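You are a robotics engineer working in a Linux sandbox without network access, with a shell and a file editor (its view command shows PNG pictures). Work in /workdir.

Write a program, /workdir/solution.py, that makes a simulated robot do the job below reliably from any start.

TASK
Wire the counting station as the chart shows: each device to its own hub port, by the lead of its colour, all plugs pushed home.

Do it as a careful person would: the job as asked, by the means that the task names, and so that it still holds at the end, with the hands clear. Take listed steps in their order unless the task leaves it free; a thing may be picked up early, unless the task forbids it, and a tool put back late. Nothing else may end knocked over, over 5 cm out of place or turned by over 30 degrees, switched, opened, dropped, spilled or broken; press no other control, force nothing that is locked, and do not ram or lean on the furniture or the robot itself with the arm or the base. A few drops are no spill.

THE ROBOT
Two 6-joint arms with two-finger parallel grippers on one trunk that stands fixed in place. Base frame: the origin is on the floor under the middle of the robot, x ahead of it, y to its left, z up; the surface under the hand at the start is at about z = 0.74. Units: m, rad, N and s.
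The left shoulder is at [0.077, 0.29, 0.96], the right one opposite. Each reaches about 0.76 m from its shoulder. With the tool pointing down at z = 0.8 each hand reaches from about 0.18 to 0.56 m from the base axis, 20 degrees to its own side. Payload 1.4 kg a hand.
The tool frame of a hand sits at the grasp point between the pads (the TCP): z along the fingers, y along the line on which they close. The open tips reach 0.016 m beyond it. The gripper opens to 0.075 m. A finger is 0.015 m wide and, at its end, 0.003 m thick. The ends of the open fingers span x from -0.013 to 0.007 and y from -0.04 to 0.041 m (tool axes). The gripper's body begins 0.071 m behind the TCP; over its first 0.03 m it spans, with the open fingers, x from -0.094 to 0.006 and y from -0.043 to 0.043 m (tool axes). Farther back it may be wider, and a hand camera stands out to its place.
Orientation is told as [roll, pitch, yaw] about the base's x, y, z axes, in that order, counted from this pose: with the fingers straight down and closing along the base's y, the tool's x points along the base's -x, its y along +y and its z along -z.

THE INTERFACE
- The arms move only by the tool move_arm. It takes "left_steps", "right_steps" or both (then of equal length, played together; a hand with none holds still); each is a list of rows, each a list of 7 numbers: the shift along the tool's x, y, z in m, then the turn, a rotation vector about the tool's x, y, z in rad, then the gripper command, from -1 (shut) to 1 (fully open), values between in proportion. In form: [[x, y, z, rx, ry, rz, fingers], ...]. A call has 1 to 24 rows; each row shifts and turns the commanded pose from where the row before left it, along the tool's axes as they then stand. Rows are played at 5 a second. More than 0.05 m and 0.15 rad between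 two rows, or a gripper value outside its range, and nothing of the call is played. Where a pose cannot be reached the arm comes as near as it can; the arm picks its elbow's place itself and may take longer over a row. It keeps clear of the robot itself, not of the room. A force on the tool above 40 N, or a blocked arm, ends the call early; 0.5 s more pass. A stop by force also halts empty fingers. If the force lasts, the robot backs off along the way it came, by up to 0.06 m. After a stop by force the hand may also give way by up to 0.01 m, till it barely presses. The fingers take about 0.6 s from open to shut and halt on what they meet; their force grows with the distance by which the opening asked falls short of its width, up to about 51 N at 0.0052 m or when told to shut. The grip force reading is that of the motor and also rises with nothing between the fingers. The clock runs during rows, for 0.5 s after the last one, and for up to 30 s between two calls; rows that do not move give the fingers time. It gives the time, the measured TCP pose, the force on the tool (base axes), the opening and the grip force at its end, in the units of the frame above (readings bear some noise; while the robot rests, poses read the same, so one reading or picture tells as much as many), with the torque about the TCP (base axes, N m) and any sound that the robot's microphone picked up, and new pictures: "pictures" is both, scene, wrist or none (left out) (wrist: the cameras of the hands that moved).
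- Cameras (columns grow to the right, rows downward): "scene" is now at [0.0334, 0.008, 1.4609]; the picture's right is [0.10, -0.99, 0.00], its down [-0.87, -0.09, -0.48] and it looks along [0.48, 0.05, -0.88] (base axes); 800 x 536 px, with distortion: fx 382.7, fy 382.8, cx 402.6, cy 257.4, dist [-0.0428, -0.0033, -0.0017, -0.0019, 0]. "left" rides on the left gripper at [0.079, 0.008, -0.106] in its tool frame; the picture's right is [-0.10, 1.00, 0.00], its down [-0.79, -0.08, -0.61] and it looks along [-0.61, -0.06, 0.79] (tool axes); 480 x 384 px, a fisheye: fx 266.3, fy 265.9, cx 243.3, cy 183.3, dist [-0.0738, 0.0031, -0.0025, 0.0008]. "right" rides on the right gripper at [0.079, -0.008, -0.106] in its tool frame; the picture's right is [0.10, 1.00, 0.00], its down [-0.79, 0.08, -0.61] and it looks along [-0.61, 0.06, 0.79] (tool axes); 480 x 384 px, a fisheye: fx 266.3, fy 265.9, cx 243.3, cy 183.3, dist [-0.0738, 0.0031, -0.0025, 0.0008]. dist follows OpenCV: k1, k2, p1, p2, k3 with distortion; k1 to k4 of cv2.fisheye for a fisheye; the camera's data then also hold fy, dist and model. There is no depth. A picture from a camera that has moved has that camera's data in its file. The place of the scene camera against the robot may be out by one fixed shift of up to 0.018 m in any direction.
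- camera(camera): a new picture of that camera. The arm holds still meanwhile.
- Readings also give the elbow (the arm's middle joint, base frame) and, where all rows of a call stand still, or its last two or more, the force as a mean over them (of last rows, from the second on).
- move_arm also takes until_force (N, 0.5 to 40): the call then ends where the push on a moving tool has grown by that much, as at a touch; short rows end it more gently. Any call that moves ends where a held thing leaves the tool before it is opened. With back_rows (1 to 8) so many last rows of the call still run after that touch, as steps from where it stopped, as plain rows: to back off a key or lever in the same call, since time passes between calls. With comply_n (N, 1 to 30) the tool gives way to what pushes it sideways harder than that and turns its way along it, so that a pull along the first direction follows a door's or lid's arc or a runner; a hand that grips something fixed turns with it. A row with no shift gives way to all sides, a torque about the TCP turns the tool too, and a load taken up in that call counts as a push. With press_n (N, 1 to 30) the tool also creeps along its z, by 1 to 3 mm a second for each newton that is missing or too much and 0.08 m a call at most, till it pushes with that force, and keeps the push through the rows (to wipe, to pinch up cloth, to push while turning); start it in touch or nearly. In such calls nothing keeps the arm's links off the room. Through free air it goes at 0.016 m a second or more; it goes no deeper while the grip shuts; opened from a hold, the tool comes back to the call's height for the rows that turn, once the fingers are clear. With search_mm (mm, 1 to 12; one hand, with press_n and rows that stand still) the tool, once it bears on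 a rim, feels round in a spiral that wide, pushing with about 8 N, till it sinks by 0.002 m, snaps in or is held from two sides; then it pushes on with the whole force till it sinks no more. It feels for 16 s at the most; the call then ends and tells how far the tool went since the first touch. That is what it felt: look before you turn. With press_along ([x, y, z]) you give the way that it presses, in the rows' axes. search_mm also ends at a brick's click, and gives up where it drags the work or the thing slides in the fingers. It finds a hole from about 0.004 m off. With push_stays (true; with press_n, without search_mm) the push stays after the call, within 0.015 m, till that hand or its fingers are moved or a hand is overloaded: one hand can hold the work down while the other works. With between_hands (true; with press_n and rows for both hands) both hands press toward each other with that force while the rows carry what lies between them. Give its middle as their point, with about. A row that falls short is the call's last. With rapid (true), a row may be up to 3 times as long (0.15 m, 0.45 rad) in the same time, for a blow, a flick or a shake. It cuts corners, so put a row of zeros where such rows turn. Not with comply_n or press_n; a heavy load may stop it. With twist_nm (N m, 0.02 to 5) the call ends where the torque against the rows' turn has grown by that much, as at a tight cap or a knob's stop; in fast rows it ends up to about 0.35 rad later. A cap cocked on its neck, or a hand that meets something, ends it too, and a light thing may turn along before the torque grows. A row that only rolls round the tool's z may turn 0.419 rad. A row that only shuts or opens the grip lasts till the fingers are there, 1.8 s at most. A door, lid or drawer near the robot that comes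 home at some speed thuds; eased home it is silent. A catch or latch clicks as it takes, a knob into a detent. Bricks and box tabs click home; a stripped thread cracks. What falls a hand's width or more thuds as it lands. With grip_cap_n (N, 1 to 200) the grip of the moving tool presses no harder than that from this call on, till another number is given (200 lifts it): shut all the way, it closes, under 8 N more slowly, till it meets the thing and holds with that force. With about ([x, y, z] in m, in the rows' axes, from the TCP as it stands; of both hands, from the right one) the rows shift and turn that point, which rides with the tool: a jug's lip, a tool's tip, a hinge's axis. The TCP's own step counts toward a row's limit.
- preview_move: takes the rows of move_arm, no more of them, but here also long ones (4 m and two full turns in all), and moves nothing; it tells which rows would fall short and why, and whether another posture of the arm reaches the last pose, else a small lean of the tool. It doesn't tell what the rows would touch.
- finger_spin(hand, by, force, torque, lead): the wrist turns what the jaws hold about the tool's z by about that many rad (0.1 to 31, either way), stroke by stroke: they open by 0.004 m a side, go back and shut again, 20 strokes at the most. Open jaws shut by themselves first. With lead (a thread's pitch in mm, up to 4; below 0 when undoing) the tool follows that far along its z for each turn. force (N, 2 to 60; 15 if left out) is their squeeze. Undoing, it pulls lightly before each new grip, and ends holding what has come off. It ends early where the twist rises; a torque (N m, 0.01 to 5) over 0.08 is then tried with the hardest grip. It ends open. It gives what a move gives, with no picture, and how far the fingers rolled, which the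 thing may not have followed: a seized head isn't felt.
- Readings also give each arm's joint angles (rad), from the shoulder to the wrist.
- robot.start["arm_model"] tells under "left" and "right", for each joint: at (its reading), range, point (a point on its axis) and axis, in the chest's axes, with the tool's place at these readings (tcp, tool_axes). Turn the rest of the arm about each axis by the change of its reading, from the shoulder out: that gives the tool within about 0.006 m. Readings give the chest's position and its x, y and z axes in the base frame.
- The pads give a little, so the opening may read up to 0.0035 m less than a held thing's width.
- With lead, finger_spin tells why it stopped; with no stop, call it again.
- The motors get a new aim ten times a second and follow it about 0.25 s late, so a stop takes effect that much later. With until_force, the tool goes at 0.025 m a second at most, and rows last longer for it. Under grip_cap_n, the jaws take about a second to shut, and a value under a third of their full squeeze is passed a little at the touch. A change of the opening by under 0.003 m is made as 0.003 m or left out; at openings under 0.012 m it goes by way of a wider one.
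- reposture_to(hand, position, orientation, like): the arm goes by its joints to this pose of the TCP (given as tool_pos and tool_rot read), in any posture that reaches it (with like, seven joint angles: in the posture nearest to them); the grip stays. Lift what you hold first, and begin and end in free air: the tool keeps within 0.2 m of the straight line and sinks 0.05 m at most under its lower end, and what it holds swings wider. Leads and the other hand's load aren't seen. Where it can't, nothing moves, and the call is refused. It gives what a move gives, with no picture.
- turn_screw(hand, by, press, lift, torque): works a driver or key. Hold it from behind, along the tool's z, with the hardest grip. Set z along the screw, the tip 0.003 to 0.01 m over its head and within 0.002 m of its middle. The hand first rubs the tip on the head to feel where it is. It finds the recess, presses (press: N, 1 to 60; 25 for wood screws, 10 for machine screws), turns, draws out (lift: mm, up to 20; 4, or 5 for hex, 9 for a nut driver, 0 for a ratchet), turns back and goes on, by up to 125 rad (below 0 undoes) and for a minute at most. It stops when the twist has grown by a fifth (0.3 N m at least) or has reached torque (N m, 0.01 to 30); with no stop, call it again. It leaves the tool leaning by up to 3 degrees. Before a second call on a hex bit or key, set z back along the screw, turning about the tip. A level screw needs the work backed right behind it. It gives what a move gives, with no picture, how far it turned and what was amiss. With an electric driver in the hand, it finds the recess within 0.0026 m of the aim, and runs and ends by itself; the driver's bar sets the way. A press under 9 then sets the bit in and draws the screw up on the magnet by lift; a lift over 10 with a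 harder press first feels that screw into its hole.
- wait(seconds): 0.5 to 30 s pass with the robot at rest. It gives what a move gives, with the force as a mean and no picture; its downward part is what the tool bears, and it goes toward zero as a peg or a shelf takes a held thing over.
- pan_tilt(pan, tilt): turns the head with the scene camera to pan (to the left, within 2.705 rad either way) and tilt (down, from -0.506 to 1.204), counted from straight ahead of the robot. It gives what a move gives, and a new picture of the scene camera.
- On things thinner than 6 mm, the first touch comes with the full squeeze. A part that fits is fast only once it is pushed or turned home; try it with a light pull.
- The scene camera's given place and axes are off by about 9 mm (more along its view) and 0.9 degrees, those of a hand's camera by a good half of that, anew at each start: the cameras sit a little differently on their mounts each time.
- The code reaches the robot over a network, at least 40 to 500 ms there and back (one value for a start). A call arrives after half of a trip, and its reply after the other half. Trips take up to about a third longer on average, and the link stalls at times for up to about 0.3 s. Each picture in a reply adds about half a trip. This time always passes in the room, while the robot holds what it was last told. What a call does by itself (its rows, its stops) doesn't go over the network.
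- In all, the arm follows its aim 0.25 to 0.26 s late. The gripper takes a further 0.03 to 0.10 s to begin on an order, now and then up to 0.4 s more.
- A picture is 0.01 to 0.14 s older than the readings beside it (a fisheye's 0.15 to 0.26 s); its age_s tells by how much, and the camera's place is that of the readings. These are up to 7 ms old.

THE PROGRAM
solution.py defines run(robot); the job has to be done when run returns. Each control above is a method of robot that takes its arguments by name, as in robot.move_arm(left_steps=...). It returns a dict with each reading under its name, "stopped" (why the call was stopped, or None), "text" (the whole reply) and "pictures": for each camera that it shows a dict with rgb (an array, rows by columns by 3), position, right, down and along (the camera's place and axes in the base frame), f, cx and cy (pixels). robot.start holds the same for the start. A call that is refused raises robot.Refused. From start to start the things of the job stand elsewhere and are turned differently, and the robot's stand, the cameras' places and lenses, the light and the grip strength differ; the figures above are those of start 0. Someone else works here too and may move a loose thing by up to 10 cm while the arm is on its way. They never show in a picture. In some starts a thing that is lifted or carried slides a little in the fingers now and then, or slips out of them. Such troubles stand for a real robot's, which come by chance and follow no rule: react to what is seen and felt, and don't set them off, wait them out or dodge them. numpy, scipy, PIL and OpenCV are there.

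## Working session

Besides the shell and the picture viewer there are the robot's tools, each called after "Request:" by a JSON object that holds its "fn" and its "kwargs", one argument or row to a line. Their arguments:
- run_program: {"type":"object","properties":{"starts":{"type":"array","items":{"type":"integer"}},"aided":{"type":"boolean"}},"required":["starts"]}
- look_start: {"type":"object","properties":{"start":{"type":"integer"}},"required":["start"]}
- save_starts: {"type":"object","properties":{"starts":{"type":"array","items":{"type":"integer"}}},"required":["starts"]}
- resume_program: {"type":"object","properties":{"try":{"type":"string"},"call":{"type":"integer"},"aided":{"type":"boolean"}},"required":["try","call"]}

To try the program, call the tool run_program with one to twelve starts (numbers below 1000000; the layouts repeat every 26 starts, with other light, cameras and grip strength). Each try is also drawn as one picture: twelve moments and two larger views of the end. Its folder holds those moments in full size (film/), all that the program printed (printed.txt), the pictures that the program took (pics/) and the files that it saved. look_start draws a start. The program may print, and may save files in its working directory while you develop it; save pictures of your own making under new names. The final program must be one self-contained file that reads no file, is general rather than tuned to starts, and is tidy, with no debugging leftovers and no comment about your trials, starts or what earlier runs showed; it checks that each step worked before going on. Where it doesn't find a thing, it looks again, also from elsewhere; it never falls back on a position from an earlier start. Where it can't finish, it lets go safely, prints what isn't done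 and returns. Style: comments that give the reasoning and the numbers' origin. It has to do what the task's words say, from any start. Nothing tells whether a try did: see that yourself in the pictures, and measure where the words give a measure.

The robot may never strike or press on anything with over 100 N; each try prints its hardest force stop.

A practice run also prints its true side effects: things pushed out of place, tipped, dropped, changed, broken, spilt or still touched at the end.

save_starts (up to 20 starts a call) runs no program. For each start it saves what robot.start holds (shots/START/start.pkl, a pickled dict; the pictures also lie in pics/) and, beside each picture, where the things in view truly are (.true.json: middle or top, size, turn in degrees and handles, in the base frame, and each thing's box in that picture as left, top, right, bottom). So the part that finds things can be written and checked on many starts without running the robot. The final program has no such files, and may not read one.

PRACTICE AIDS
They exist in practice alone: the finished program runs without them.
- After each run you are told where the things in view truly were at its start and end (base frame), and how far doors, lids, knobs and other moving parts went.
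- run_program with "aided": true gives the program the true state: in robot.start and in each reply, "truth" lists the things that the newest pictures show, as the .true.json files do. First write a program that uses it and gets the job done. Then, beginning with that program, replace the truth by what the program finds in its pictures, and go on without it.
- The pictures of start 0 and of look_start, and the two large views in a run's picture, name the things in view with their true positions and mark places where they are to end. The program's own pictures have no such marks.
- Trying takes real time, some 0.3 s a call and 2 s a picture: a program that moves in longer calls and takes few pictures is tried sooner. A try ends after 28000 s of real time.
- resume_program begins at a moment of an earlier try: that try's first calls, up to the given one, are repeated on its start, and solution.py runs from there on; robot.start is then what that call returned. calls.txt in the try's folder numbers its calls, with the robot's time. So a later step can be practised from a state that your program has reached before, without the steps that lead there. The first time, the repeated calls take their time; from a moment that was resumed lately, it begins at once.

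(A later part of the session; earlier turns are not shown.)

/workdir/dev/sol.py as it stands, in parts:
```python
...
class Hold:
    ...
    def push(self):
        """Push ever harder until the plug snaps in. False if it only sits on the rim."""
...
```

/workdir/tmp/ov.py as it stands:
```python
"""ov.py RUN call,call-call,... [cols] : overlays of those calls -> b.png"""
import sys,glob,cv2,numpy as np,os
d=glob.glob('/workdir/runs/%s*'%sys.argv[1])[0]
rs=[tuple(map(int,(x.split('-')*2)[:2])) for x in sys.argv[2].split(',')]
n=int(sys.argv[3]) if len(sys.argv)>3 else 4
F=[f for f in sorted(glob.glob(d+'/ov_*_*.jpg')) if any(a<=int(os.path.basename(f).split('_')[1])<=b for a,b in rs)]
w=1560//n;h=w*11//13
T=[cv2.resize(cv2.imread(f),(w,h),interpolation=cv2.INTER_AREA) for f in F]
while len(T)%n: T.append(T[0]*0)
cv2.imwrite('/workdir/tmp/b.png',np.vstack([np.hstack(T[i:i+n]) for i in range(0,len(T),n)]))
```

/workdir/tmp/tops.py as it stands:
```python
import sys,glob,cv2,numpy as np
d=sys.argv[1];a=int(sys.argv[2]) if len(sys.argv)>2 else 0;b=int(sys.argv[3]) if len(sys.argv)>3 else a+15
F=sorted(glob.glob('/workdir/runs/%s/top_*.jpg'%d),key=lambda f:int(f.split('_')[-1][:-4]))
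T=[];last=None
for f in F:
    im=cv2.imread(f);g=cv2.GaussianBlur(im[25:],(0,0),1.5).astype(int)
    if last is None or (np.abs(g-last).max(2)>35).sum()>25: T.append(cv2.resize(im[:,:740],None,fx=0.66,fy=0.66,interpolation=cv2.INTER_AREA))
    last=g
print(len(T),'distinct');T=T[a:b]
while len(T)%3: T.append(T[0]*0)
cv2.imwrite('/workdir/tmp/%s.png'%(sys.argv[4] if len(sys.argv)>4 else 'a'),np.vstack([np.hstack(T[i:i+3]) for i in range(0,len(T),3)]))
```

```bash
cd /workdir; for s in 57 34 38 35; do echo == $s; grep -E "Setback|!|Traceback|detour|sees radi|home\.|Not pl" runs/035_start$s/log.txt | grep -v snap | cut -c1-150 | awk '{k=$0; sub(/^ *[0-9]+ +[0-9]+/,"",k); if (k!=p) print; p=k}' | head -70; done
```

```text
== 57
  21    40   sees radi blue flat(-164, -80, 108) s478 f0.78 m0.93 blue jack(-118, -65, 107) s288 f0.72 m0.94
  45    85   sees radi blue flat( -37,  56,   0) s504 f0.93 m0.78 blue jack( -39,  10,   1) s309 f0.87 m0.99
  46    85   sees radi red flat( -87, 104,-119) s439 f0.73 m0.96 red square(-129, 127,-119) s431 f0.74 m0.97
  71   134   sees radi red flat( -33, -90,  -6) s451 f0.80 m0.95 red square( -33,-127,   3) s435 f0.79 m0.97
  72   134   sees radi blue flat( -36,  56,   0) s499 f0.92 m0.79 blue jack( -39,  10,   1) s309 f0.87 m0.99
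  73   134   sees radi red flat( -33, -90,  -6) s441 f0.78 m0.95 red square( -33,-127,   2) s436 f0.79 m0.96
  99   187   sees radi red square( -30,-125,  -8) s444 f0.83 m0.95
 131   248   sees radi blue flat( -36,  56,   0) s501 f0.92 m0.79 blue jack( -39,  10,   1) s298 f0.84 m0.99
 164   308   sees radi blue jack( -36,  10,  -7) s301 f0.83 m0.94
 194   368   sees radi yellow flat(-151,-345,-173) s516 f0.79 m0.93 yellow slim(-156,-299,-173) s369 f0.76 m0.83
 215   411   sees radi yellow flat(-109,-239,  76) s458 f0.74 m0.87 yellow slim( -68,-250,  75) s329 f0.66 m0.88
 235   449   sees radi yellow flat( -73,-215,  39) s477 f0.77 m0.97 yellow slim( -46,-270,  25) s372 f0.74 m0.94
 236   449   sees radi yellow flat( -73,-215,  38) s475 f0.76 m0.97 yellow slim( -46,-270,  25) s380 f0.75 m0.95
 265   511   sees radi yellow flat( -71,-213,  37) s468 f0.76 m0.94
 303   585   sees radi green flat(  -3, 393,-171) s501 f0.79 m0.87 green barrel(  -9, 441,-173) s331 f0.75 m0.82
 318   605    ! move_arm stopped in row 4 (left hand): the force on the tool passed its limit at 40 N (the readings are from after the stop); the comm
Setback: the fingers do not come down beside the plug
 329   618   sees radi green flat(  -4, 394,-170) s459 f0.76 m0.77 green barrel(  -8, 441,-172) s329 f0.74 m0.83
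Setback: the fingers do not come down beside the plug
 355   650   sees radi green flat(  -5, 393,-170) s461 f0.76 m0.77 green barrel(  -7, 441,-173) s335 f0.74 m0.86
Setback: the fingers do not come down beside the plug
 381   683   sees radi green flat(  -5, 393,-171) s468 f0.76 m0.81 green barrel(  -8, 441,-173) s331 f0.74 m0.85
Setback: the fingers do not come down beside the plug
 407   716   sees radi green flat(  -5, 394,-170) s454 f0.74 m0.81 green barrel(  -8, 441,-173) s330 f0.73 m0.84
 407   716   detour left pitch -0.3 rev True -> [-70.8 404.5  17.7] [  0.  -17.2  28.9]
 421   743   sees radi green flat( -14, 389, 175) s478 f0.74 m0.87 green barrel( -66, 404,-152) s261 f0.65 m0.82
 421   743   detour left pitch -0.3 rev True -> [-70.7 404.4  17.8] [  0.  -17.2  39.6]
 436   771   sees radi green flat( -15, 387, 179) s498 f0.77 m0.88 green barrel( -65, 404,-148) s278 f0.69 m0.82
 436   771   detour left pitch -0.3 rev True -> [-70.7 404.3  17.7] [  0.  -17.2  43.1]
 450   798   sees radi green flat( -18, 386,-180) s506 f0.78 m0.88 green barrel( -61, 405,-143) s283 f0.70 m0.88
 450   798   detour left pitch -0.3 rev True -> [-70.6 404.3  17.7] [  0.  -17.2  47.2]
 463   826   sees radi green flat( -19, 384,-177) s486 f0.76 m0.86 green barrel( -65, 403,-141) s279 f0.72 m0.83
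 463   826   detour left pitch 0 rev True -> [-91.  228.9  17. ] [  0.    0.  103.8]
 477   856   sees radi green flat( -13, 305, -98) s565 f0.89 m0.93 green barrel( -88, 230, -82) s294 f0.69 m0.76
 507   919   sees radi green flat( -12, 298, -79) s574 f0.88 m0.91
Setback: no grasp reaches the plug
 508   919   sees radi green flat( -12, 298, -79) s580 f0.88 m0.92
Setback: no grasp reaches the plug
 509   919   sees radi green flat( -12, 298, -79) s578 f0.88 m0.91
Setback: no grasp reaches the plug
 510   919   sees radi green flat( -12, 297, -78) s573 f0.88 m0.91
Setback: no grasp reaches the plug
 511   919   sees radi green flat( -12, 298, -78) s576 f0.89 m0.90
Setback: no grasp reaches the plug
 512   919   sees radi green flat( -12, 297, -78) s579 f0.89 m0.90
Setback: no grasp reaches the plug
 513   919   sees radi green flat( -12, 297, -79) s577 f0.89 m0.90
Setback: no grasp reaches the plug
 522   946   sees radi green flat( -12, 298, -78) s580 f0.89 m0.91
Setback: no grasp reaches the plug
 523   946   sees radi green flat( -12, 298, -79) s572 f0.89 m0.88
Setback: no grasp reaches the plug
 524   946   sees radi green flat( -12, 298, -79) s575 f0.88 m0.91
Setback: no grasp reaches the plug
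 525   946   sees radi green flat( -12, 298, -79) s569 f0.87 m0.91
Setback: no grasp reaches the plug
 526   946   sees radi green flat( -12, 297, -78) s570 f0.88 m0.88
Setback: no grasp reaches the plug
 527   946   sees radi green flat( -12, 298, -79) s572 f0.89 m0.88
Setback: no grasp reaches the plug
 528   946   sees radi green flat( -12, 298, -79) s570 f0.87 m0.91
Setback: no grasp reaches the plug
 537   972   sees radi green flat( -12, 298, -79) s578 f0.89 m0.90
Setback: no grasp reaches the plug
 538   972   sees radi green flat( -12, 298, -79) s575 f0.89 m0.90
Setback: no grasp reaches the plug
 539   972   sees radi green flat( -12, 298, -79) s571 f0.88 m0.90
Setback: no grasp reaches the plug
 540   972   sees radi green flat( -12, 298, -79) s578 f0.89 m0.91
Setback: no grasp reaches the plug
== 34
  21    42   sees radi red flat( -47,  -8, -89) s459 f0.76 m0.90 red square( -95, -10, -88) s497 f0.82 m0.97
  42    92   sees radi red flat(-109,-283,  68) s499 f0.75 m0.97 red square( -69,-296,  70) s467 f0.71 m0.97
  65   136   sees radi red flat( -33,-271,  -6) s527 f0.88 m0.95 red square( -32,-307,   3) s519 f0.85 m0.97
  66   136   sees radi blue flat(-100, -88,  66) s520 f0.83 m0.97 blue jack( -56,-108,  67) s323 f0.78 m0.93
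  87   182   sees radi blue flat( -30,  54,  -2) s509 f0.94 m0.87 blue jack( -43,  12,   2) s301 f0.86 m0.95
  88   182   sees radi red flat( -33,-271,  -6) s530 f0.89 m0.94 red square( -32,-307,   2) s515 f0.84 m0.98
 109   227   sees radi red flat( -35, -80,  -4) s485 f0.85 m0.97 red square( -33,-113,   8) s454 f0.82 m0.96
 110   227   sees radi red flat( -35, -80,  -4) s480 f0.85 m0.93 red square( -33,-113,   8) s461 f0.84 m0.96
 139   288   sees radi red square( -28,-112,  -2) s454 f0.84 m0.97
 162   338    ! move_arm stopped in row 18 (right hand): the arm was blocked; the commanded pose is now the measured one None []
 194   394   sees radi blue flat( -30,  54,  -1) s509 f0.94 m0.88 blue jack( -43,  12,   2) s301 f0.86 m0.94
 229   464   sees radi blue jack( -38,  12,  -8) s323 f0.91 m0.95
 260   529   sees radi yellow flat(  32,-437,-162) s483 f0.73 m0.93 yellow slim(  20,-391,-160) s381 f0.72 m0.93
 284   580   sees radi yellow flat(-107,-245,  76) s519 f0.79 m0.95 yellow slim( -68,-253,  81) s410 f0.80 m0.92
 306   622   sees radi yellow flat( -58,-238,  21) s518 f0.84 m0.90 yellow slim( -41,-270,  26) s409 f0.81 m0.88
 307   622   sees radi yellow flat( -58,-238,  22) s520 f0.84 m0.90 yellow slim( -41,-270,  26) s416 f0.82 m0.90
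 333   680   sees radi yellow flat( -58,-238,  20) s510 f0.83 m0.89
 380   774   sees radi green flat(-110, 368,-158) s466 f0.77 m0.89 green barrel(-129, 413,-158) s311 f0.79 m0.73
 401   820   sees radi green flat( -64, 359, -55) s515 f0.79 m0.91 green barrel( -92, 334, -39) s373 f0.84 m0.79
 402   820   sees radi green flat( -64, 359, -55) s512 f0.79 m0.90 green barrel( -92, 334, -39) s373 f0.84 m0.78
 429   878   sees radi green flat( -51, 353, -46) s513 f0.80 m0.89
All eight plugs are home.
== 38
  24    47   sees radi red flat( -77,  53,-119) s486 f0.80 m0.95 red square(-119,  77,-119) s437 f0.75 m0.95
  46    95   sees radi red flat( -36, -88,  -7) s500 f0.87 m0.91 red square( -37,-123,   2) s491 f0.87 m0.93
  47    95   sees radi blue flat(-111,-165,  76) s553 f0.88 m0.92 blue jack( -65,-176,  77) s366 f0.85 m0.95
  68   140   sees radi blue flat( -34,  52,  -4) s526 f0.93 m0.93 blue jack( -34,  18,   6) s337 f0.93 m0.96
  69   140   sees radi red flat( -36, -88,  -8) s501 f0.87 m0.93 red square( -37,-123,   3) s487 f0.86 m0.93
  70   140   sees radi red flat( -36, -88,  -7) s508 f0.88 m0.93 red square( -37,-123,   2) s493 f0.87 m0.94
  97   199   sees radi red square( -32,-123,  -8) s486 f0.86 m0.98
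 128   264   sees radi blue flat( -34,  52,  -4) s530 f0.94 m0.93 blue jack( -34,  18,   7) s330 f0.92 m0.94
 155   316   sees radi blue jack( -32,  18,  -2) s323 f0.93 m0.95
 182   372   sees radi yellow flat(-122,-373,-147) s623 f0.89 m0.95 yellow slim(-148,-335,-150) s466 f0.82 m0.92
 203   420   sees radi yellow flat(-106,-237,  70) s543 f0.84 m0.89 yellow slim( -66,-256,  71) s417 f0.79 m0.90
 223   460   sees radi yellow flat( -65,-235,  34) s540 f0.86 m0.84 yellow slim( -46,-268,  43) s449 f0.84 m0.90
 224   460   sees radi yellow flat( -65,-235,  33) s537 f0.86 m0.83 yellow slim( -46,-268,  42) s440 f0.83 m0.90
 251   520   sees radi yellow flat( -64,-235,  39) s554 f0.87 m0.88
 278   573   sees radi green flat(  -4, 410,-146) s446 f0.77 m0.90 green barrel( -30, 451,-144) s295 f0.80 m0.74
 299   620   sees radi green flat( -68, 354, -58) s532 f0.83 m0.87 green barrel(-106, 332, -60) s368 f0.83 m0.83
 312   651    ! move_arm stopped in row 2 (left hand): the force on the tool passed its limit at 40 N (the readings are from after the stop); the comm
 319   659   sees radi green flat( -48, 362, -32) s563 f0.89 m0.88 green barrel( -63, 329, -24) s371 f0.87 m0.75
 320   659   sees radi green flat( -48, 362, -30) s567 f0.89 m0.88 green barrel( -63, 329, -24) s369 f0.87 m0.76
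 347   717   sees radi green flat( -46, 362, -33) s548 f0.86 m0.87
Setback: the plug jams
 393   808   sees radi green flat( -58,  21, -37) s446 f0.79 m0.85
All eight plugs are home.
== 35
  21    41   sees radi blue flat(-143,-133, 115) s502 f0.81 m0.93 blue jack(-100,-112, 115) s299 f0.76 m0.93
  41    84   sees radi blue flat( -35,  33,  -3) s506 f0.91 m0.91 blue jack( -35,  -5,   4) s308 f0.84 m0.97
  42    84   sees radi red flat( -73,  78,-119) s409 f0.66 m0.98 red square(-115, 100,-118) s352 f0.61 m0.96
  64   133   sees radi red flat( -35, -89,  -7) s442 f0.76 m0.93 red square( -36,-124,   3) s438 f0.76 m0.96
  65   133   sees radi blue flat( -35,  33,  -3) s508 f0.92 m0.90 blue jack( -35,  -5,   5) s301 f0.82 m0.96
  66   133   sees radi red flat( -35, -89,  -7) s455 f0.78 m0.94 red square( -35,-124,   3) s434 f0.76 m0.96
  90   188    ! move_arm stopped in row 18 (right hand): the arm was blocked; the commanded pose is now the measured one None []
  99   206    ! move_arm stopped in row 16 (right hand): the arm was blocked; the commanded pose is now the measured one None []
 102   211    ! move_arm stopped in row 19 (right hand): the arm was blocked; the commanded pose is now the measured one None []
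 113   226   sees radi red square( -32,-123,  -8) s432 f0.77 m0.97
 145   289   sees radi blue flat( -35,  33,  -3) s505 f0.91 m0.91 blue jack( -35,  -5,   4) s300 f0.82 m0.95
 172   340   sees radi blue jack( -34,  -2, -10) s286 f0.81 m0.92
 201   400   sees radi yellow flat( -47,-371,-159) s484 f0.71 m0.90 yellow slim( -64,-328,-158) s401 f0.75 m0.89
 222   445   sees radi yellow flat(-110,-241,  82) s453 f0.70 m0.88 yellow slim( -73,-251,  91) s351 f0.66 m0.95
 242   486   sees radi yellow flat( -61,-231,  34) s477 f0.74 m0.89 yellow slim( -42,-262,  47) s358 f0.67 m0.92
 243   486   sees radi yellow flat( -61,-231,  34) s482 f0.75 m0.89 yellow slim( -42,-262,  47) s354 f0.66 m0.91
 270   543   sees radi yellow flat( -61,-231,  38) s471 f0.74 m0.85
 301   601   sees radi green flat( -52, 450, 175) s450 f0.69 m0.91 green barrel( -46, 498, 173) s347 f0.75 m0.85
 322   647   sees radi green flat( -45, 371, -46) s451 f0.70 m0.89 green barrel(-103, 335, -58) s284 f0.67 m0.74
 323   647   sees radi green flat( -45, 371, -46) s461 f0.72 m0.90 green barrel(-103, 334, -58) s302 f0.71 m0.75
Setback: the tip does not find the port
 400   823    ! move_arm stopped in row 1 (left hand): the force on the tool passed its limit at 51 N (the readings are from after the stop); the comm
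 407   834   sees radi green flat( -28, 366, -20) s490 f0.77 m0.91 green barrel( -32, 314,  -7) s272 f0.67 m0.83
 436   894   sees radi green flat( -28, 367, -15) s504 f0.81 m0.91
All eight plugs are home.
```

```bash
cd /workdir; python3 tmp/tops.py 035_start57
```

```text
17 distinct
```

```bash
cd /workdir; awk '$1>=66 && $1<=113' runs/035_start35/log.txt | cut -c1-170; grep inspect runs/035_start35/log.txt | tail -12;  echo; awk '$1>=139 && $1<=194' runs/035_start34/log.txt | cut -c1-170; echo;  awk '$1>=347 && $1<=425' runs/035_start38/log.txt | cut -c1-170
```

```text
  66   133 SURVEY home []
  66   133   sees radi red flat( -35, -89,  -7) s455 f0.78 m0.94 red square( -35,-124,   3) s434 f0.76 m0.96
  67   143   hover red flat( -36, -89,  -7) s0 f0.00 m0.96 tilt 0 off [-0.8 -0.1 -0.1] marks 304
  71   150   took right pitch -0.7 red flat( -36, -89,  -6) s0 f0.00 m0.96 w 15.9 held [-11.1   0.   25.5] [180.  -41.1 180. ] end in plug [-18.4   0.   -3.5]
  71   150   carry right flat [-52.1 -66.   45.9] [  0.  -41.1   0. ] (0.048, False)
  76   156     tip flat [-18.5  -1.6   0.2] rpy [-0.3 -0.9 -0.3] m0.58 end [-19.1  -3.5] p-40.0 F [-0.  0.  1.] marks 195
  78   159     tip flat [-4.4  2.5 -0. ] rpy [ 0.1 -0.2  0.2] m0.55 end [-19.5  -3.6] p-40.1 F [-1. -0. -1.] marks 180
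  80   163     tip flat [ 0.3 -2.5 -1.9] rpy [-0.1  1.4  0.3] m0.61 end [-20.6  -3.7] p-40.8 F [-8. -0.  2.] marks 174
  82   168     tip flat [ 1.2 -3.1  1.3] rpy [-0.4  0.7  0. ] m0.71 end [-21.4  -4. ] p-40.9 F [-7. -1. -1.] marks 178
  82   168     push flat 12
  84   172     tip flat [ 5.9 -3.   1.7] rpy [-0.4 -1.  -0.3] m0.80 end [-26.2  -3.8] p-39.5 F [-4. -0.  0.] marks 180
  84   172     push flat 19
  86   177     tip flat [ 5.8 -3.1  1.8] rpy [-0.2 -0.4 -0.2] m0.71 end [-26.2  -3.8] p-39.2 F [-3. -0.  1.] marks 176
  86   177     push flat 25
  89   184     tip flat [ 6.  -3.3  2.6] rpy [-0.1 -1.  -0.5] m0.79 end [-26.1  -3.8] p-38.4 F [-4. -1.  1.] marks 179
  89   184     push flat 30
  90   188    ! move_arm stopped in row 18 (right hand): the arm was blocked; the commanded pose is now the measured one None []
  92   188     tip flat [ -3.1 -11.7   5.6] rpy [-1.9  2.1 -0.5] m0.56 end [-27.3  -4.4] p-38.2 F [-1. -1. -0.] marks 187
  94   193     tip flat [11.   2.3  5.3] rpy [ -0.8 -17.4   0.9] m0.81 end [-32.9   0.8] p-22.6 F [-12.   0.   2.] marks 169
  94   193     push flat 12
  96   197     tip flat [14.3  2.   0.5] rpy [-0.  3. -0.] m0.76 end [-34.7  -0.6] p-27.1 F [-6.  0. -0.] marks 166
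  96   197     push flat 19
  98   202     tip flat [14.9  1.7  1.7] rpy [-0.3  0.8  0.2] m0.91 end [-35.4  -0.9] p-28.8 F [-5.  1.  1.] marks 173
  98   202     push flat 25
  99   206    ! move_arm stopped in row 16 (right hand): the arm was blocked; the commanded pose is now the measured one None []
 101   206     tip flat [14.3 -0.6  2.1] rpy [ 0.6  1.2 -0.5] m0.81 end [-30.8  -1.9] p-31.8 F [ 0.  2. -2.] marks 166
 101   206     push flat 30
 102   211    ! move_arm stopped in row 19 (right hand): the arm was blocked; the commanded pose is now the measured one None []
 104   211     tip flat [17.8 -0.6  2.3] rpy [ 0.6 -1.2  0.1] m0.00 end [-30.8  -1.9] p-31.8 F [ 1.  2. -6.] marks 162
 110   222   inspect 5 x -1.0 m0.86 marks 334
 113   226 SURVEY home [5]
 113   226   sees radi red square( -32,-123,  -8) s432 f0.77 m0.97
 267   539   inspect 7 x 0.3 m0.94 marks 205
 298   597   inspect 4 x 0.3 m0.94 marks 321
 433   891   inspect 0 x -1.2 m0.93 marks 196
 460   942   inspect 3 x -0.1 m0.87 marks 298
 461   945   inspect 0 x -1.4 m0.90 marks 196
 461   945   inspect 1 x -0.6 m0.96 marks 196
 462   947   inspect 2 x -0.2 m0.86 marks 289
 462   947   inspect 3 x -0.2 m0.92 marks 289
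 465   955   inspect 4 x 0.0 m0.94 marks 308
 465   955   inspect 5 x -0.8 m0.89 marks 308
 466   958   inspect 6 x 0.1 m0.93 marks 205
 466   958   inspect 7 x 0.2 m0.98 marks 205

 139   288 SURVEY home [5]
 139   288   sees radi red square( -28,-112,  -2) s454 f0.84 m0.97
 140   293   hover red square( -29,-112,  -3) s0 f0.00 m0.97 tilt 2 off [-1.4 -0.1 -0.1] marks 301
 145   301   took right pitch -0.7 red square( -28,-112,  -3) s0 f0.00 m0.92 w 13.9 held [-10.4   0.   25. ] [180.  -40.4 180. ] end in plug [-17.6   0.   -3.2]
 145   301   carry right square [ -55.1 -165.1   46.3] [  0.  -40.4   0. ] (0.048, False)
 150   308     tip square [-16.1   0.5   0.5] rpy [-0.2  0.  -0.2] m0.71 end [-19.3  -4.1] p-40.2 F [-1. -1. -0.] marks 221
 152   311     tip square [-3.   0.8 -0.4] rpy [ 0.   1.2 -0.1] m0.75 end [-20.2  -4.1] p-41.7 F [ 0.  0. -2.] marks 201
 154   316     tip square [ 4.  -0.5 -1.2] rpy [ 0.2  0.8 -0.1] m0.76 end [-21.   -4.1] p-42.4 F [-5. -0. -2.] marks 186
 154   316     push square 12
 156   319     tip square [ 7.4 -0.4 -1. ] rpy [ 0.1 -0.5 -0.1] m0.65 end [-21.4  -4.1] p-42.1 F [-2. -1. -2.] marks 194
 156   319     push square 19
 158   325     tip square [ 9.  -0.4 -0.8] rpy [ 0.2 -0.4  0.1] m0.63 end [-21.5  -4.1] p-41.8 F [-2.  1.  0.] marks 192
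 158   325     push square 25
 161   333     tip square [ 9.8 -0.3 -1. ] rpy [0.5 0.7 0.3] m0.69 end [-21.4  -4.2] p-42.5 F [-2. -0. -3.] marks 183
 161   333     push square 30
 162   338    ! move_arm stopped in row 18 (right hand): the arm was blocked; the commanded pose is now the measured one None []
 164   338     tip square [12.3 -0.1  0.2] rpy [ 0.3 -0.6  0.8] m0.71 end [-21.8  -4.3] p-41.7 F [ 3. -0. -4.] marks 186
 170   349   inspect 6 x -1.9 m0.90 marks 282
 171   351   inspect 6 x -1.8 m0.98 marks 330
 172   354   inspect 6 x -2.1 m0.94 marks 254
 175   358 SURVEY home [5]
 184   374     tip square [11.8 -0.4  0.6] rpy [ 0.2 -1.3  0.5] m0.79 end [-21.   -5.6] p-38.7 F [-1.  1.  0.] marks 181
 184   374     push square 12
 185   379    ! move_arm None snap []
 191   390   inspect 6 x 0.2 m0.89 marks 287
 194   394 SURVEY home [5, 6]
 194   394   sees radi blue flat( -30,  54,  -1) s509 f0.94 m0.88 blue jack( -43,  12,   2) s301 f0.86 m0.94

 347   717 SURVEY home [0, 1, 2, 4, 5, 6, 7]
 347   717   sees radi green flat( -46, 362, -33) s548 f0.86 m0.87
 348   721   hover green flat( -47, 364, -34) s0 f0.00 m0.80 tilt 2 off [-1.5  1.3 -0.1] marks 137
 357   735   took left pitch -0.7 green flat( -47, 365, -37) s0 f0.00 m0.56 w 15.8 held [-12.    0.   24.7] [180.  -42.2 180. ] end in plug [-18.4   0.   -5. ]
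 357   735   carry left flat [-52.5  22.   44.2] [  0.  -42.2   0. ] (0.085, True)
 362   745     tip flat [-16.6   0.2   3.9] rpy [ 0.1 -2.6 -0.2] m0.88 end [-19.3  -4.4] p-39.6 F [-1. -0.  0.] marks 137
 364   748     tip flat [-5.8 -3.7  1.2] rpy [-0.  -0.1 -0.2] m0.76 end [-20.2  -4.2] p-39.5 F [-0. -0.  0.] marks 119
 366   753     tip flat [ 1.2  2.7 -0.3] rpy [ 0.4 -0.7 -0.3] m0.92 end [-21.   -3.8] p-38.7 F [-8.  2.  2.] marks 115
 366   753     push flat 12
 368   756     tip flat [ 1.4  2.8 -0.4] rpy [ 0.  -0.2  0.2] m0.83 end [-21.4  -3.5] p-38.6 F [-3. -0.  0.] marks 110
 370   761     tip flat [1.3 2.4 0.5] rpy [ 0.5  0.7 -0.3] m0.69 end [-21.1  -3.6] p-39.5 F [-8.  1.  2.] marks 109
 370   761     push flat 12
 372   764     tip flat [ 1.8  2.5 -0.6] rpy [0.1 0.2 0.1] m0.79 end [-21.3  -3.5] p-39.7 F [-4.  0.  1.] marks 108
 374   769     tip flat [ 1.7 -0.8  2.3] rpy [ 0.2 -1.2 -0.2] m0.92 end [-21.4  -3.8] p-38.7 F [-8.  2.  1.] marks 112
 374   769     push flat 12
 376   772     tip flat [ 3.  -0.8  2.3] rpy [-0.  -1.3  0. ] m0.83 end [-22.5  -3.6] p-38.1 F [-3. -0.  0.] marks 113
 376   772     push flat 19
 378   777     tip flat [ 3.3 -0.8  2.2] rpy [ 0.1 -0.7  0. ] m0.81 end [-22.9  -3.5] p-38.2 F [-4.  1.  1.] marks 112
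 378   777     push flat 25
 380   784     tip flat [ 3.9 -0.5  3.1] rpy [-0.3 -1.3  0.2] m0.81 end [-23.6  -3.5] p-37.7 F [-3.  0.  1.] marks 111
 380   784     push flat 30
 383   792     tip flat [3.6 1.5 3.8] rpy [-0.2 -1.   0.4] m0.76 end [-23.2  -3.5] p-36.8 F [-4.  1.  2.] marks 111
 393   808 SURVEY home [0, 1, 2, 4, 5, 6, 7]
 393   808   sees radi green flat( -58,  21, -37) s446 f0.79 m0.85
 394   814   hover green flat( -56,  19, -35) s0 f0.00 m0.73 tilt -2 off [ 1.9 -1.3 -1.7] marks 247
 399   823   took left pitch -0.7 green flat( -57,  21, -36) s0 f0.00 m0.46 w 15.8 held [-9.1  0.  25.1] [180.  -43.4 180. ] end in plug [-16.5   0.   -3.1]
 399   823   carry left flat [-50.9  22.   46. ] [  0.  -43.4   0. ] (0.048, False)
 404   830     tip flat [-16.8   1.9   0.9] rpy [ 0.3 -0.5 -0.4] m0.83 end [-16.   -3.3] p-42.6 F [-0. -1.  0.] marks 144
 406   833     tip flat [-5.2 -1.6  0.4] rpy [-0.1  0.2 -0.2] m0.84 end [-16.4  -3.2] p-42.9 F [ 0.  0. -0.] marks 111
 408   838     tip flat [ 3.   1.1 -0.3] rpy [ 0.   0.8 -0.1] m0.81 end [-16.8  -3. ] p-43.7 F [-6. -0. -2.] marks 111
 408   838     push flat 12
 410   841     tip flat [ 5.3  0.7 -0.3] rpy [ 0.  -0.2 -0.2] m0.69 end [-17.2  -2.9] p-43.5 F [-5.  1.  2.] marks 103
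 410   841     push flat 19
 411   846    ! move_arm None snap []
 417   857   inspect 3 x -0.2 m0.92 marks 308
 418   860   inspect 0 x -1.1 m0.95 marks 189
 418   860   inspect 1 x -0.8 m0.96 marks 189
 419   862   inspect 2 x -0.4 m0.85 marks 288
 419   862   inspect 3 x -0.2 m0.88 marks 288
 422   871   inspect 4 x -0.5 m0.70 marks 302
 422   871   inspect 5 x -0.2 m0.70 marks 302
 423   873   inspect 6 x 0.1 m0.84 marks 212
 423   873   inspect 7 x -0.1 m0.95 marks 212
 425   877 END home [0, 1, 2, 3, 4, 5, 6, 7] cpu 63 MB 198
```

```bash
cd /workdir; python3 tmp/ov.py 035_start35 76-110 5; for r in runs/02[6-8]_* runs/034_* runs/035_*; do python3 - $r <<'EOF'
import sys,re
d=sys.argv[1];snap=False;tips=0;push=[];out=[]
for l in open(d+'/log.txt'):
    if ' tip ' in l and 'Setback' not in l and 'lead:' not in l: tips+=1;kind=l.split()[3]
    if 'snap' in l: snap=True
    if ' push ' in l: push.append(l.split()[-1])
    if 'inspect' in l and tips:
        out.append('%s:%d%s%s(%s)'%(kind[:2],tips,'' if snap else ' NOSNAP',('/'+push[-1]) if push else '',l.split()[5] if 'none' not in l else 'none'));tips=0;snap=False;push=[]
    if 'SURVEY' in l and tips: out.append('%s:%d FAIL'%(kind[:2],tips));tips=0;snap=False;push=[]
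print(d[5:],*out)
EOF
done
```

```text
026_start6 fl:4(0.0) ja:5(0.0) sl:4(-0.1) fl:4(-0.3) ba:5(-1.6) fl:8 FAIL
027_start6
028_start0 fl:4(-0.2) sq:5(-0.0) fl:5(-0.2) ja:5(-0.7) sl:4(-0.9) fl:6(0.2) ba:5(-1.0)
028_start1 fl:4(0.2) sq:6(0.5) fl:5(-0.3) ja:4(-0.7) sl:4(0.6) fl:4(0.1) ba:4(-2.2) fl:4(-0.7)
028_start2 fl:4(0.1) sq:5(0.4) fl:4(-0.1) ja:5(-0.2) sl:5(0.2) fl:4(0.3) ba:4(-1.8) fl:4(-0.3)
028_start4 fl:33 FAIL fl:4(-0.1) sq:6(0.4) fl:4(-0.3) ja:5(-0.2) sl:4(0.5) fl:5(0.1) ba:4(-0.8) fl:4(-0.1)
034_start26 fl:4(-0.3) sq:5(0.2) fl:6(-0.3) ja:5(-0.4) sl:4(0.6) fl:4(0.3) ba:4(-1.2) fl:4(-0.3)
034_start29 fl:4(-0.3) sq:6(0.5) fl:4(-0.4) ja:5(0.2) sl:4(0.2) fl:4(0.1) ba:8(-0.2) fl:5(-0.1)
034_start31 fl:4(0.2) sq:6(0.3) fl:8(0.0) ja:4(-0.2) sl:10(0.2) fl:4(-0.7) ba:4(-1.6)
034_start32 fl:5(0.1) sq:5(0.5) fl:4(-0.3) ja:5(-1.0) sl:5(0.6) fl:6(0.2) ba:4(-1.5) fl:4(-4.1)
035_start34 fl:5/19(-0.2) sq:7 NOSNAP/30(-1.9) sq:1/12(0.2) fl:8/19(-0.2) ja:5/25(-0.7) sl:4/19(0.2) fl:14/19(-0.3) ba:4/19(-1.2) fl:15/19(-0.1)
035_start35 fl:13 NOSNAP/30(-1.0) sq:6/30(0.2) fl:4/19(-0.4) ja:5/25(-0.6) sl:4/19(0.3) fl:6/19(0.3) ba:31 FAIL ba:5/25(-1.2) fl:4/19(-0.1)
035_start38 fl:4/19(-0.2) sq:6/30(-0.1) fl:4/19(-0.4) ja:4/19(-0.9) sl:4/19(-0.8) fl:4/19(-0.6) ba:4/19(-2.5) fl:11 FAIL fl:4/19(-0.2)
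035_start57 fl:4/19(-0.2) sq:6/30(-0.1) fl:7/19(-0.1) ja:5/25(-0.4) sl:5/25(-0.0) fl:10/19(-0.5) ba:5/25(-0.6)
```

View /workdir/tmp/b.png

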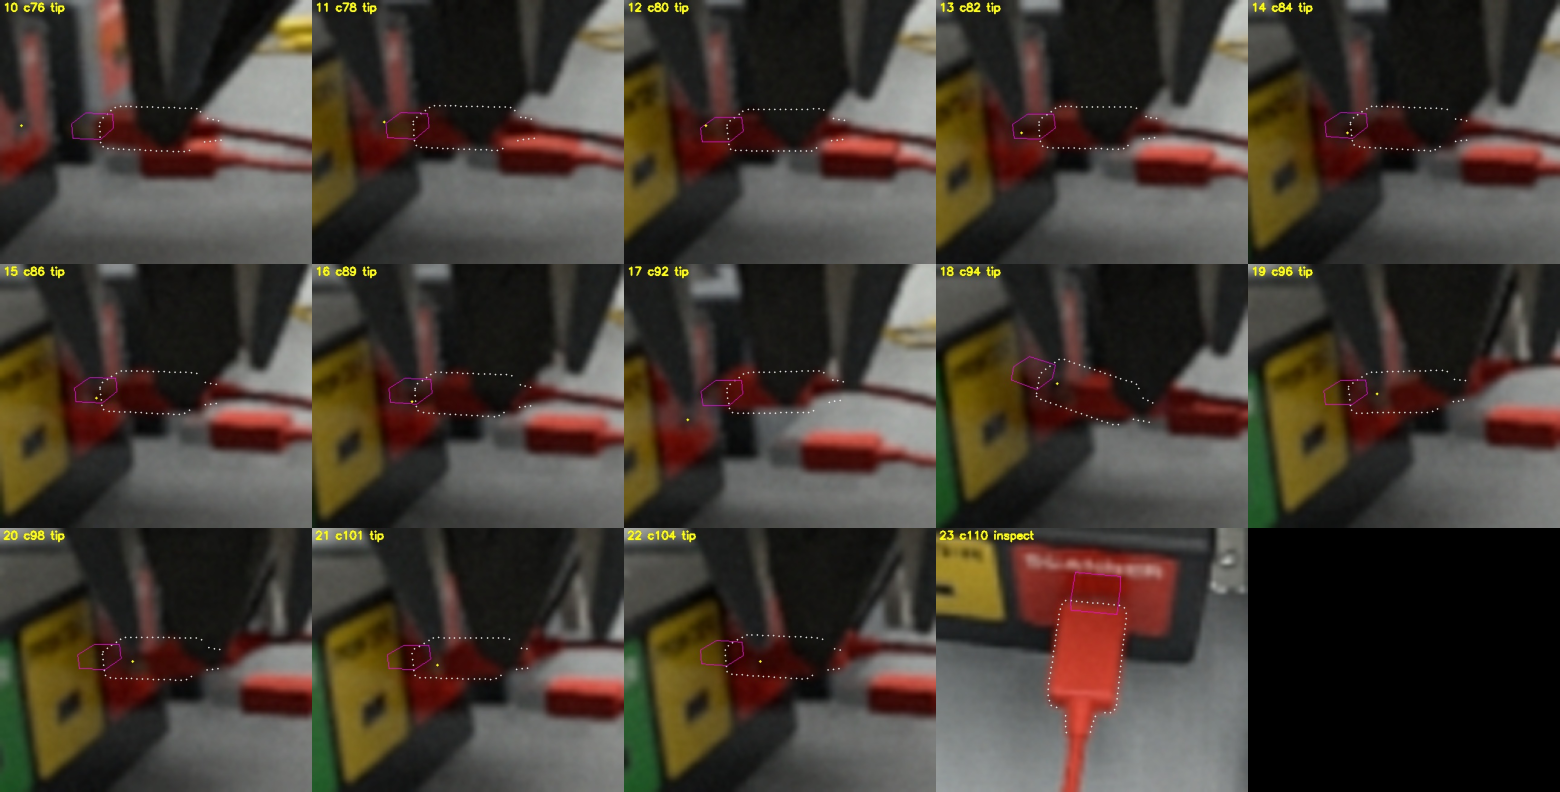

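```bash
cd /workdir; f() { awk -v a=$2 -v b=$3 '$1>=a && $1<=b' runs/$1/log.txt | grep -E "tip|took|push|!" | cut -c1-150 | sed 's/  */ /g'; echo; }; f 035_start34 194 229; f 035_start34 333 380; f 035_start34 429 475; f 035_start35 323 407; f 035_start57 265 303
```

```text
 200 409 took left pitch -0.7 blue flat( -31, 54, -3) s0 f0.00 m0.89 w 15.8 held [-11.2 0. 26.1] [180. -46. 180.] end in plug [-18.5 0. 
 205 415 tip flat [-17.8 -0.3 -0.8] rpy [-0.1 -0.7 -0.1] m0.91 end [-18.6 -4. ] p-45.1 F [-1. -1. 0.] marks 189
 207 418 tip flat [-4.6 -2.6 1.1] rpy [-0.2 -0.7 -0.3] m0.87 end [-19.2 -3.7] p-44.6 F [-0. -0. -0.] marks 163
 209 422 tip flat [-0. 1.9 -2.5] rpy [ 0.4 1.5 -0. ] m0.85 end [-18.7 -3.6] p-45.5 F [-5. -1. 0.] marks 167
 211 427 tip flat [ 0.2 2.5 -3. ] rpy [0.3 1. 0. ] m0.83 end [-18.6 -3.6] p-45.7 F [-9. -0. 0.] marks 162
 213 432 tip flat [ 0.6 -0.8 3. ] rpy [ 0.4 -0.3 -0.3] m0.92 end [-18.8 -3.5] p-44.8 F [-8. 0. 2.] marks 165
 213 432 push flat 12
 215 436 tip flat [ 0.8 -0.9 2.8] rpy [0.2 0.2 0.1] m0.90 end [-19. -3.4] p-45.0 F [-2. 1. -0.] marks 167
 217 440 tip flat [2.7 0. 0.3] rpy [0.2 0.6 0.1] m0.95 end [-18.8 -3.6] p-45.3 F [-6. 1. -1.] marks 160
 217 440 push flat 12
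 219 444 tip flat [ 4.5 0.1 -0.2] rpy [0. 0.9 0.1] m0.89 end [-18.9 -3.5] p-46.1 F [-4. 0. 2.] marks 173
 219 444 push flat 19
 220 449 ! move_arm None snap []

 339 693 took right pitch -0.7 yellow flat( -60,-238, 20) s0 f0.00 m0.93 w 15.7 held [-11.2 0. 24.3] [180. -40. 180.] end in plug [-17.8 0.
 344 702 tip flat [-15.6 0.3 2.8] rpy [ 0.8 -0.5 -0.4] m0.80 end [-17.9 -3.8] p-39.4 F [ 1. -1. -0.] marks 181
 346 704 tip flat [-3.8 2. 1.9] rpy [-0.3 0.5 0.7] m0.81 end [-19.1 -4. ] p-40.1 F [-1. -1. -0.] marks 137
 348 709 tip flat [ 1.1 -2.4 -1.9] rpy [-0.4 0.7 0. ] m0.84 end [-19.7 -3.8] p-40.4 F [-6. -0. 1.] marks 133
 348 709 push flat 12
 350 712 tip flat [ 1.3 -2.2 -2.2] rpy [-0.2 0.2 0.1] m0.90 end [-19.8 -3.9] p-40.2 F [-4. 0. 2.] marks 131
 352 717 tip flat [ 1.5 -3. -2.3] rpy [-0.4 0.2 -0.4] m0.84 end [-20.3 -3.7] p-39.7 F [-7. -1. -0.] marks 126
 352 717 push flat 12
 354 721 tip flat [ 1.5 -2.8 -2.4] rpy [-0.6 0.3 -0.1] m0.82 end [-20.2 -3.7] p-39.8 F [-3. 1. -0.] marks 130
 356 725 tip flat [1.1 1.4 3.9] rpy [-0.2 1.4 -0.1] m0.79 end [-19.3 -4. ] p-40.9 F [-10. -1. 1.] marks 136
 356 725 push flat 12
 358 729 tip flat [0.6 1.6 3. ] rpy [0.1 1.2 0.1] m0.78 end [-18.7 -3.7] p-41.6 F [-3. 1. 1.] marks 137
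 360 734 tip flat [ 1.3 -1. -3.6] rpy [-0.4 -0. -0.1] m0.82 end [-19.8 -3.8] p-40.7 F [-5. 0. 1.] marks 121
 360 734 push flat 12
 362 737 tip flat [ 1.7 -1.1 -3.3] rpy [-0.3 -0.3 -0.2] m0.87 end [-20.1 -3.7] p-40.3 F [-3. 0. 1.] marks 124
 364 742 tip flat [1.3 2.3 3.9] rpy [-0. 0.1 0.1] m0.84 end [-19.3 -4.2] p-40.2 F [-7. -1. 1.] marks 130
 364 742 push flat 12
 366 745 tip flat [0.9 2.3 3.4] rpy [0. 0.5 0.1] m0.93 end [-19. -4.1] p-40.7 F [-4. -0. 1.] marks 127
 368 750 tip flat [ 3.4 -0.1 -0.2] rpy [-0.1 0.6 -0.2] m0.64 end [-19.3 -3.8] p-41.3 F [-6. -0. -1.] marks 124
 368 750 push flat 12
 370 753 tip flat [ 5. 0.2 -0.3] rpy [-0.1 0.3 0.1] m0.67 end [-19.4 -3.9] p-41.4 F [-3. -0. 2.] marks 126
 370 753 push flat 19
 371 759 ! move_arm None snap []

 435 891 took left pitch -0.7 green flat( -52, 355, -47) s0 f0.00 m0.65 w 15.7 held [-11.5 0. 25.4] [180. -40. 180.] end in plug [-18.7 0. 
 440 901 tip flat [-17.8 1.4 3.6] rpy [ 0.1 0.5 -0. ] m0.90 end [-17.4 -3.9] p-40.5 F [-0. -1. 1.] marks 155
 442 904 tip flat [-6.6 -2.9 1.5] rpy [-0. -0.1 -0.1] m0.82 end [-17.6 -3.9] p-40.5 F [-1. 0. -1.] marks 128
 444 908 tip flat [ 0.1 2.2 -1.7] rpy [ 0.4 0.9 -0.2] m0.85 end [-17.5 -3.7] p-41.0 F [-8. 1. 0.] marks 120
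 446 913 tip flat [ 0.4 3.3 -2.1] rpy [ 0.3 -0.5 -0.1] m0.88 end [-18. -3.7] p-40.1 F [-7. 1. 0.] marks 121
 448 918 tip flat [ 0.2 2.3 -2.4] rpy [0.2 1.2 0.1] m0.85 end [-17.9 -3.6] p-40.7 F [-6. 0. -1.] marks 119
 448 918 push flat 12
 450 922 tip flat [ 0.7 2.3 -3. ] rpy [0.2 0.9 0.1] m0.82 end [-18. -3.5] p-41.0 F [-1. -1. -1.] marks 117
 452 926 tip flat [ 0.7 -1.9 3.8] rpy [ 0.1 0.8 -0.3] m0.86 end [-17.8 -3.3] p-41.5 F [-8. 0. 1.] marks 118
 454 932 tip flat [ 0.4 1.8 -3.8] rpy [ 0.3 1.4 -0. ] m0.73 end [-18. -3.3] p-42.4 F [-7. -0. -2.] marks 116
 456 937 tip flat [ 0.6 -0.9 3.9] rpy [-0. -1.1 -0. ] m0.86 end [-17.7 -3.5] p-40.9 F [-7. -1. 1.] marks 120
 458 942 tip flat [ 0.4 1.8 -2.5] rpy [ 0.7 1. -0.2] m0.73 end [-17.9 -3.5] p-41.7 F [-8. 2. 1.] marks 121
 458 942 push flat 12
 460 945 tip flat [ 0.4 2.1 -2.9] rpy [0. 0.4 0.1] m0.76 end [-18. -3.5] p-41.6 F [-2. 0. 0.] marks 121
 462 950 tip flat [ 0.6 -2.1 4.2] rpy [ 0. -0.7 -0.4] m0.87 end [-17.8 -3.6] p-40.7 F [-8. 0. 0.] marks 117
 464 955 tip flat [ 0.4 1.1 -2.2] rpy [ 0.3 1.4 -0.1] m0.79 end [-17.9 -3.7] p-41.8 F [-7. -1. 0.] marks 119
 466 960 tip flat [2.6 0.3 0.2] rpy [ 0. 0.7 -0. ] m0.85 end [-17.8 -3.4] p-42.5 F [-6. -1. -1.] marks 117
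 466 960 push flat 12
 468 964 tip flat [ 4.8 0.2 -0.5] rpy [-0.2 1. 0. ] m0.67 end [-17.8 -3.2] p-43.4 F [-1. -0. -1.] marks 115
 468 964 push flat 19
 469 969 ! move_arm None snap []

 329 663 took left pitch -0.7 green barrel(-103, 334, -58) s0 f0.00 m0.86 w 9.6 held [-12.5 0. 26.3] [180. -42.2 180. ] end in plug [-19.9 
 334 672 tip barrel [-18.8 1. -4.4] rpy [ 0. 10.3 -0.1] m0.75 end [-21.5 -6. ] p-52.2 F [1. 0. 0.] marks 97
 336 676 tip barrel [-3.6 -1.2 1.4] rpy [-0.2 -1.2 -0.3] m0.54 end [-21.5 -5.7] p-51.1 F [-0. 0. 0.] marks 91
 338 681 tip barrel [ 2.2 0.4 -2.2] rpy [0. 0. 0.] m0.38 end [-21.5 -5.7] p-51.1 F [-4. -1. -2.] marks 86
 338 681 push barrel 12
 340 684 tip barrel [ 2.4 0.5 -2.2] rpy [-0.3 0.1 -0. ] m0.39 end [-21.5 -5.7] p-51.1 F [-2. 0. -2.] marks 87
 342 689 tip barrel [ 1.1 0.2 -2. ] rpy [ 0.2 0.5 -0.5] m0.40 end [-21.5 -5.7] p-51.1 F [-3. 0. -2.] marks 86
 342 689 push barrel 12
 344 693 tip barrel [ 0.5 0.3 -2.2] rpy [-0.2 0.6 -0.1] m0.39 end [-21.5 -5.7] p-51.1 F [-1. -0. -3.] marks 88
 346 698 tip barrel [ 0.8 -0.4 0.1] rpy [ 0. 0.4 -0.3] m0.41 end [-21.5 -5.7] p-51.1 F [-6. 2. -2.] marks 86
 346 698 push barrel 12
 348 702 tip barrel [ 1.2 -0.2 -0.4] rpy [-0.2 0.4 -0.1] m0.30 end [-21.5 -5.7] p-51.1 F [-1. -1. -0.] marks 87
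 350 707 tip barrel [ 1.3 -0.2 -0.5] rpy [ 0.3 0.4 -0.1] m0.37 end [-21.5 -5.7] p-51.1 F [-5. 0. -2.] marks 86
 350 707 push barrel 12
 352 710 tip barrel [ 1.2 0.3 -2.2] rpy [ 0.3 0.6 -0.1] m0.42 end [-21.5 -5.7] p-51.1 F [-0. -1. -2.] marks 87
 354 716 tip barrel [-0.1 0. 3. ] rpy [ 0.2 -1.5 -0.2] m0.59 end [-21. -5.1] p-49.3 F [-9. -0. 2.] marks 90
 356 721 tip barrel [ 1.1 -0.3 -0.6] rpy [ 0.3 0.2 -0.3] m0.39 end [-21. -5.1] p-49.3 F [-4. 0. -2.] marks 87
 356 721 push barrel 12
 358 725 tip barrel [ 2.8 0.3 -1.9] rpy [0. 0.5 0.2] m0.32 end [-21. -5.1] p-49.3 F [ 1. -0. -3.] marks 84
 358 725 push barrel 19
 360 730 tip barrel [ 3. 0.3 -1.7] rpy [0.2 0.4 0. ] m0.31 end [-21. -5.1] p-49.3 F [ 1. 0. -4.] marks 84
 360 730 push barrel 25
 363 738 tip barrel [-0.6 0.2 2.7] rpy [ 0.1 -0.5 0.1] m0.53 end [-20.7 -4.9] p-48.7 F [-4. 1. 0.] marks 90
 365 743 tip barrel [ 1.1 0.2 -1.6] rpy [ 0.6 0.7 -0.2] m0.26 end [-20.7 -4.9] p-48.7 F [-4. 1. -1.] marks 86
 365 743 push barrel 12
 367 746 tip barrel [ 2.9 0.4 -1.6] rpy [0.1 0.3 0.2] m0.30 end [-20.7 -4.9] p-48.7 F [ 1. -0. -4.] marks 83
 367 746 push barrel 19
 369 752 tip barrel [ 3.1 0.5 -1.5] rpy [0.1 0.4 0.1] m0.27 end [-20.7 -4.9] p-48.7 F [-0. -1. -4.] marks 86
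 369 752 push barrel 25
 372 759 tip barrel [ 0. 0.4 -1.3] rpy [0. 0.5 0.2] m0.33 end [-20.7 -4.9] p-48.7 F [-2. 1. -2.] marks 88
 374 764 tip barrel [-0.2 -2.4 0.6] rpy [ 0. 0.4 -0.5] m0.30 end [-20.7 -4.9] p-48.7 F [-7. 1. 2.] marks 88
 376 770 tip barrel [-0. 1. 0.7] rpy [ 0.2 -0.1 0. ] m0.61 end [-20.8 -4.6] p-48.0 F [-6. 1. -1.] marks 88
 378 775 tip barrel [ 1.2 0.2 -1.1] rpy [ 0.3 0.5 -0.3] m0.34 end [-20.8 -4.6] p-48.0 F [-5. 0. -3.] marks 86
 378 775 push barrel 12
 380 779 tip barrel [ 0.1 0.3 -1.1] rpy [-0. 0.6 0.1] m0.24 end [-20.8 -4.6] p-48.0 F [-0. 1. -2.] marks 87
 382 784 tip barrel [-0.5 -1.3 1.2] rpy [ 0.4 0. -0.3] m0.59 end [-20.8 -4.5] p-47.5 F [-7. 1. -1.] marks 87
 382 784 push barrel 12
 384 788 tip barrel [-0.2 -0.2 0.8] rpy [ 0.2 -0.2 0. ] m0.52 end [-20.8 -4.5] p-47.5 F [-0. 0. -2.] marks 88
 386 792 tip barrel [ 0.1 0.4 -0.9] rpy [0.3 0.4 0. ] m0.36 end [-20.8 -4.5] p-47.5 F [-4. -0. -2.] marks 86
 388 798 tip barrel [ 0.1 -0.5 1.5] rpy [ 0.4 -0.4 -0.2] m0.66 end [-21. -4.3] p-46.9 F [-7. -0. -2.] marks 89
 390 803 tip barrel [-0.3 0.1 -0.7] rpy [ 0.5 0.8 -0.2] m0.49 end [-20.9 -4.3] p-47.1 F [-4. 0. -3.] marks 89
 392 808 tip barrel [-0.4 -2.9 1.1] rpy [ 0.2 -0. -0.3] m0.49 end [-20.9 -4.3] p-47.1 F [-9. 1. 2.] marks 88
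 392 808 push barrel 12
 394 812 tip barrel [-0.8 -2.8 1.3] rpy [-0.2 0.1 -0.4] m0.60 end [-20.8 -4.3] p-47.1 F [-2. 1. -0.] marks 87
 396 817 tip barrel [ 1. 0.1 -0.6] rpy [ 0.6 0.2 -0.1] m0.45 end [-20.8 -4.3] p-47.1 F [-4. 1. -1.] marks 86
 400 823 ! move_arm stopped in row 1 (left hand): the force on the tool passed its limit at 51 N (the readings are from after the stop); the comm

 270 523 took right pitch -0.7 yellow flat( -73,-215, 37) s0 f0.00 m0.95 w 15.6 held [-11. 0. 23.8] [180. -41.1 180. ] end in plug [-17.2 
 275 531 tip flat [-14.8 0.8 0.5] rpy [-0.1 0. 0.4] m0.92 end [-18.7 -4.7] p-41.2 F [-1. 1. 1.] marks 180
 277 533 tip flat [-2.6 0.3 -0.3] rpy [-0. 0.2 -0. ] m0.79 end [-20.2 -4.4] p-41.6 F [ 0. -1. 0.] marks 144
 279 537 tip flat [ 1.6 -2.7 -3.1] rpy [-0.4 0.6 -0. ] m0.88 end [-20.6 -4.2] p-41.7 F [-7. 1. -0.] marks 141
 279 537 push flat 12
 281 540 tip flat [ 1.7 -2.7 -3.1] rpy [-0.1 0.6 -0.2] m0.87 end [-20.7 -4.2] p-41.7 F [-4. -1. 0.] marks 143
 283 545 tip flat [ 2.1 -0.2 3.5] rpy [-0.2 -0.3 0.1] m0.89 end [-21.2 -4.4] p-41.2 F [-8. -0. 1.] marks 144
 283 545 push flat 12
 285 548 tip flat [ 3. -0.2 3.2] rpy [-0. 0.4 -0.2] m0.95 end [-21.8 -4.5] p-41.7 F [-3. -1. 0.] marks 145
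 285 548 push flat 19
 287 552 tip flat [ 2.6 -0.1 3.2] rpy [-0.2 0.3 0. ] m0.96 end [-21.5 -4.6] p-41.7 F [-3. -0. 1.] marks 137
 287 552 push flat 25
 289 558 tip flat [ 2.3 -0.2 2.9] rpy [ 0.1 1.4 -0.1] m0.88 end [-21.1 -4.3] p-42.8 F [-2. -0. 0.] marks 138
 291 562 tip flat [ 3.5 -1.1 -0.1] rpy [-0.3 -0.1 -0.1] m0.89 end [-21.1 -4.4] p-42.7 F [-6. -1. -1.] marks 137
 291 562 push flat 12
 293 565 tip flat [ 6. -0.7 0. ] rpy [ 0.1 -0.9 -0.2] m0.81 end [-21. -4.3] p-42.1 F [-2. -1. -1.] marks 142
 293 565 push flat 19
 294 570 ! move_arm None snap []
```

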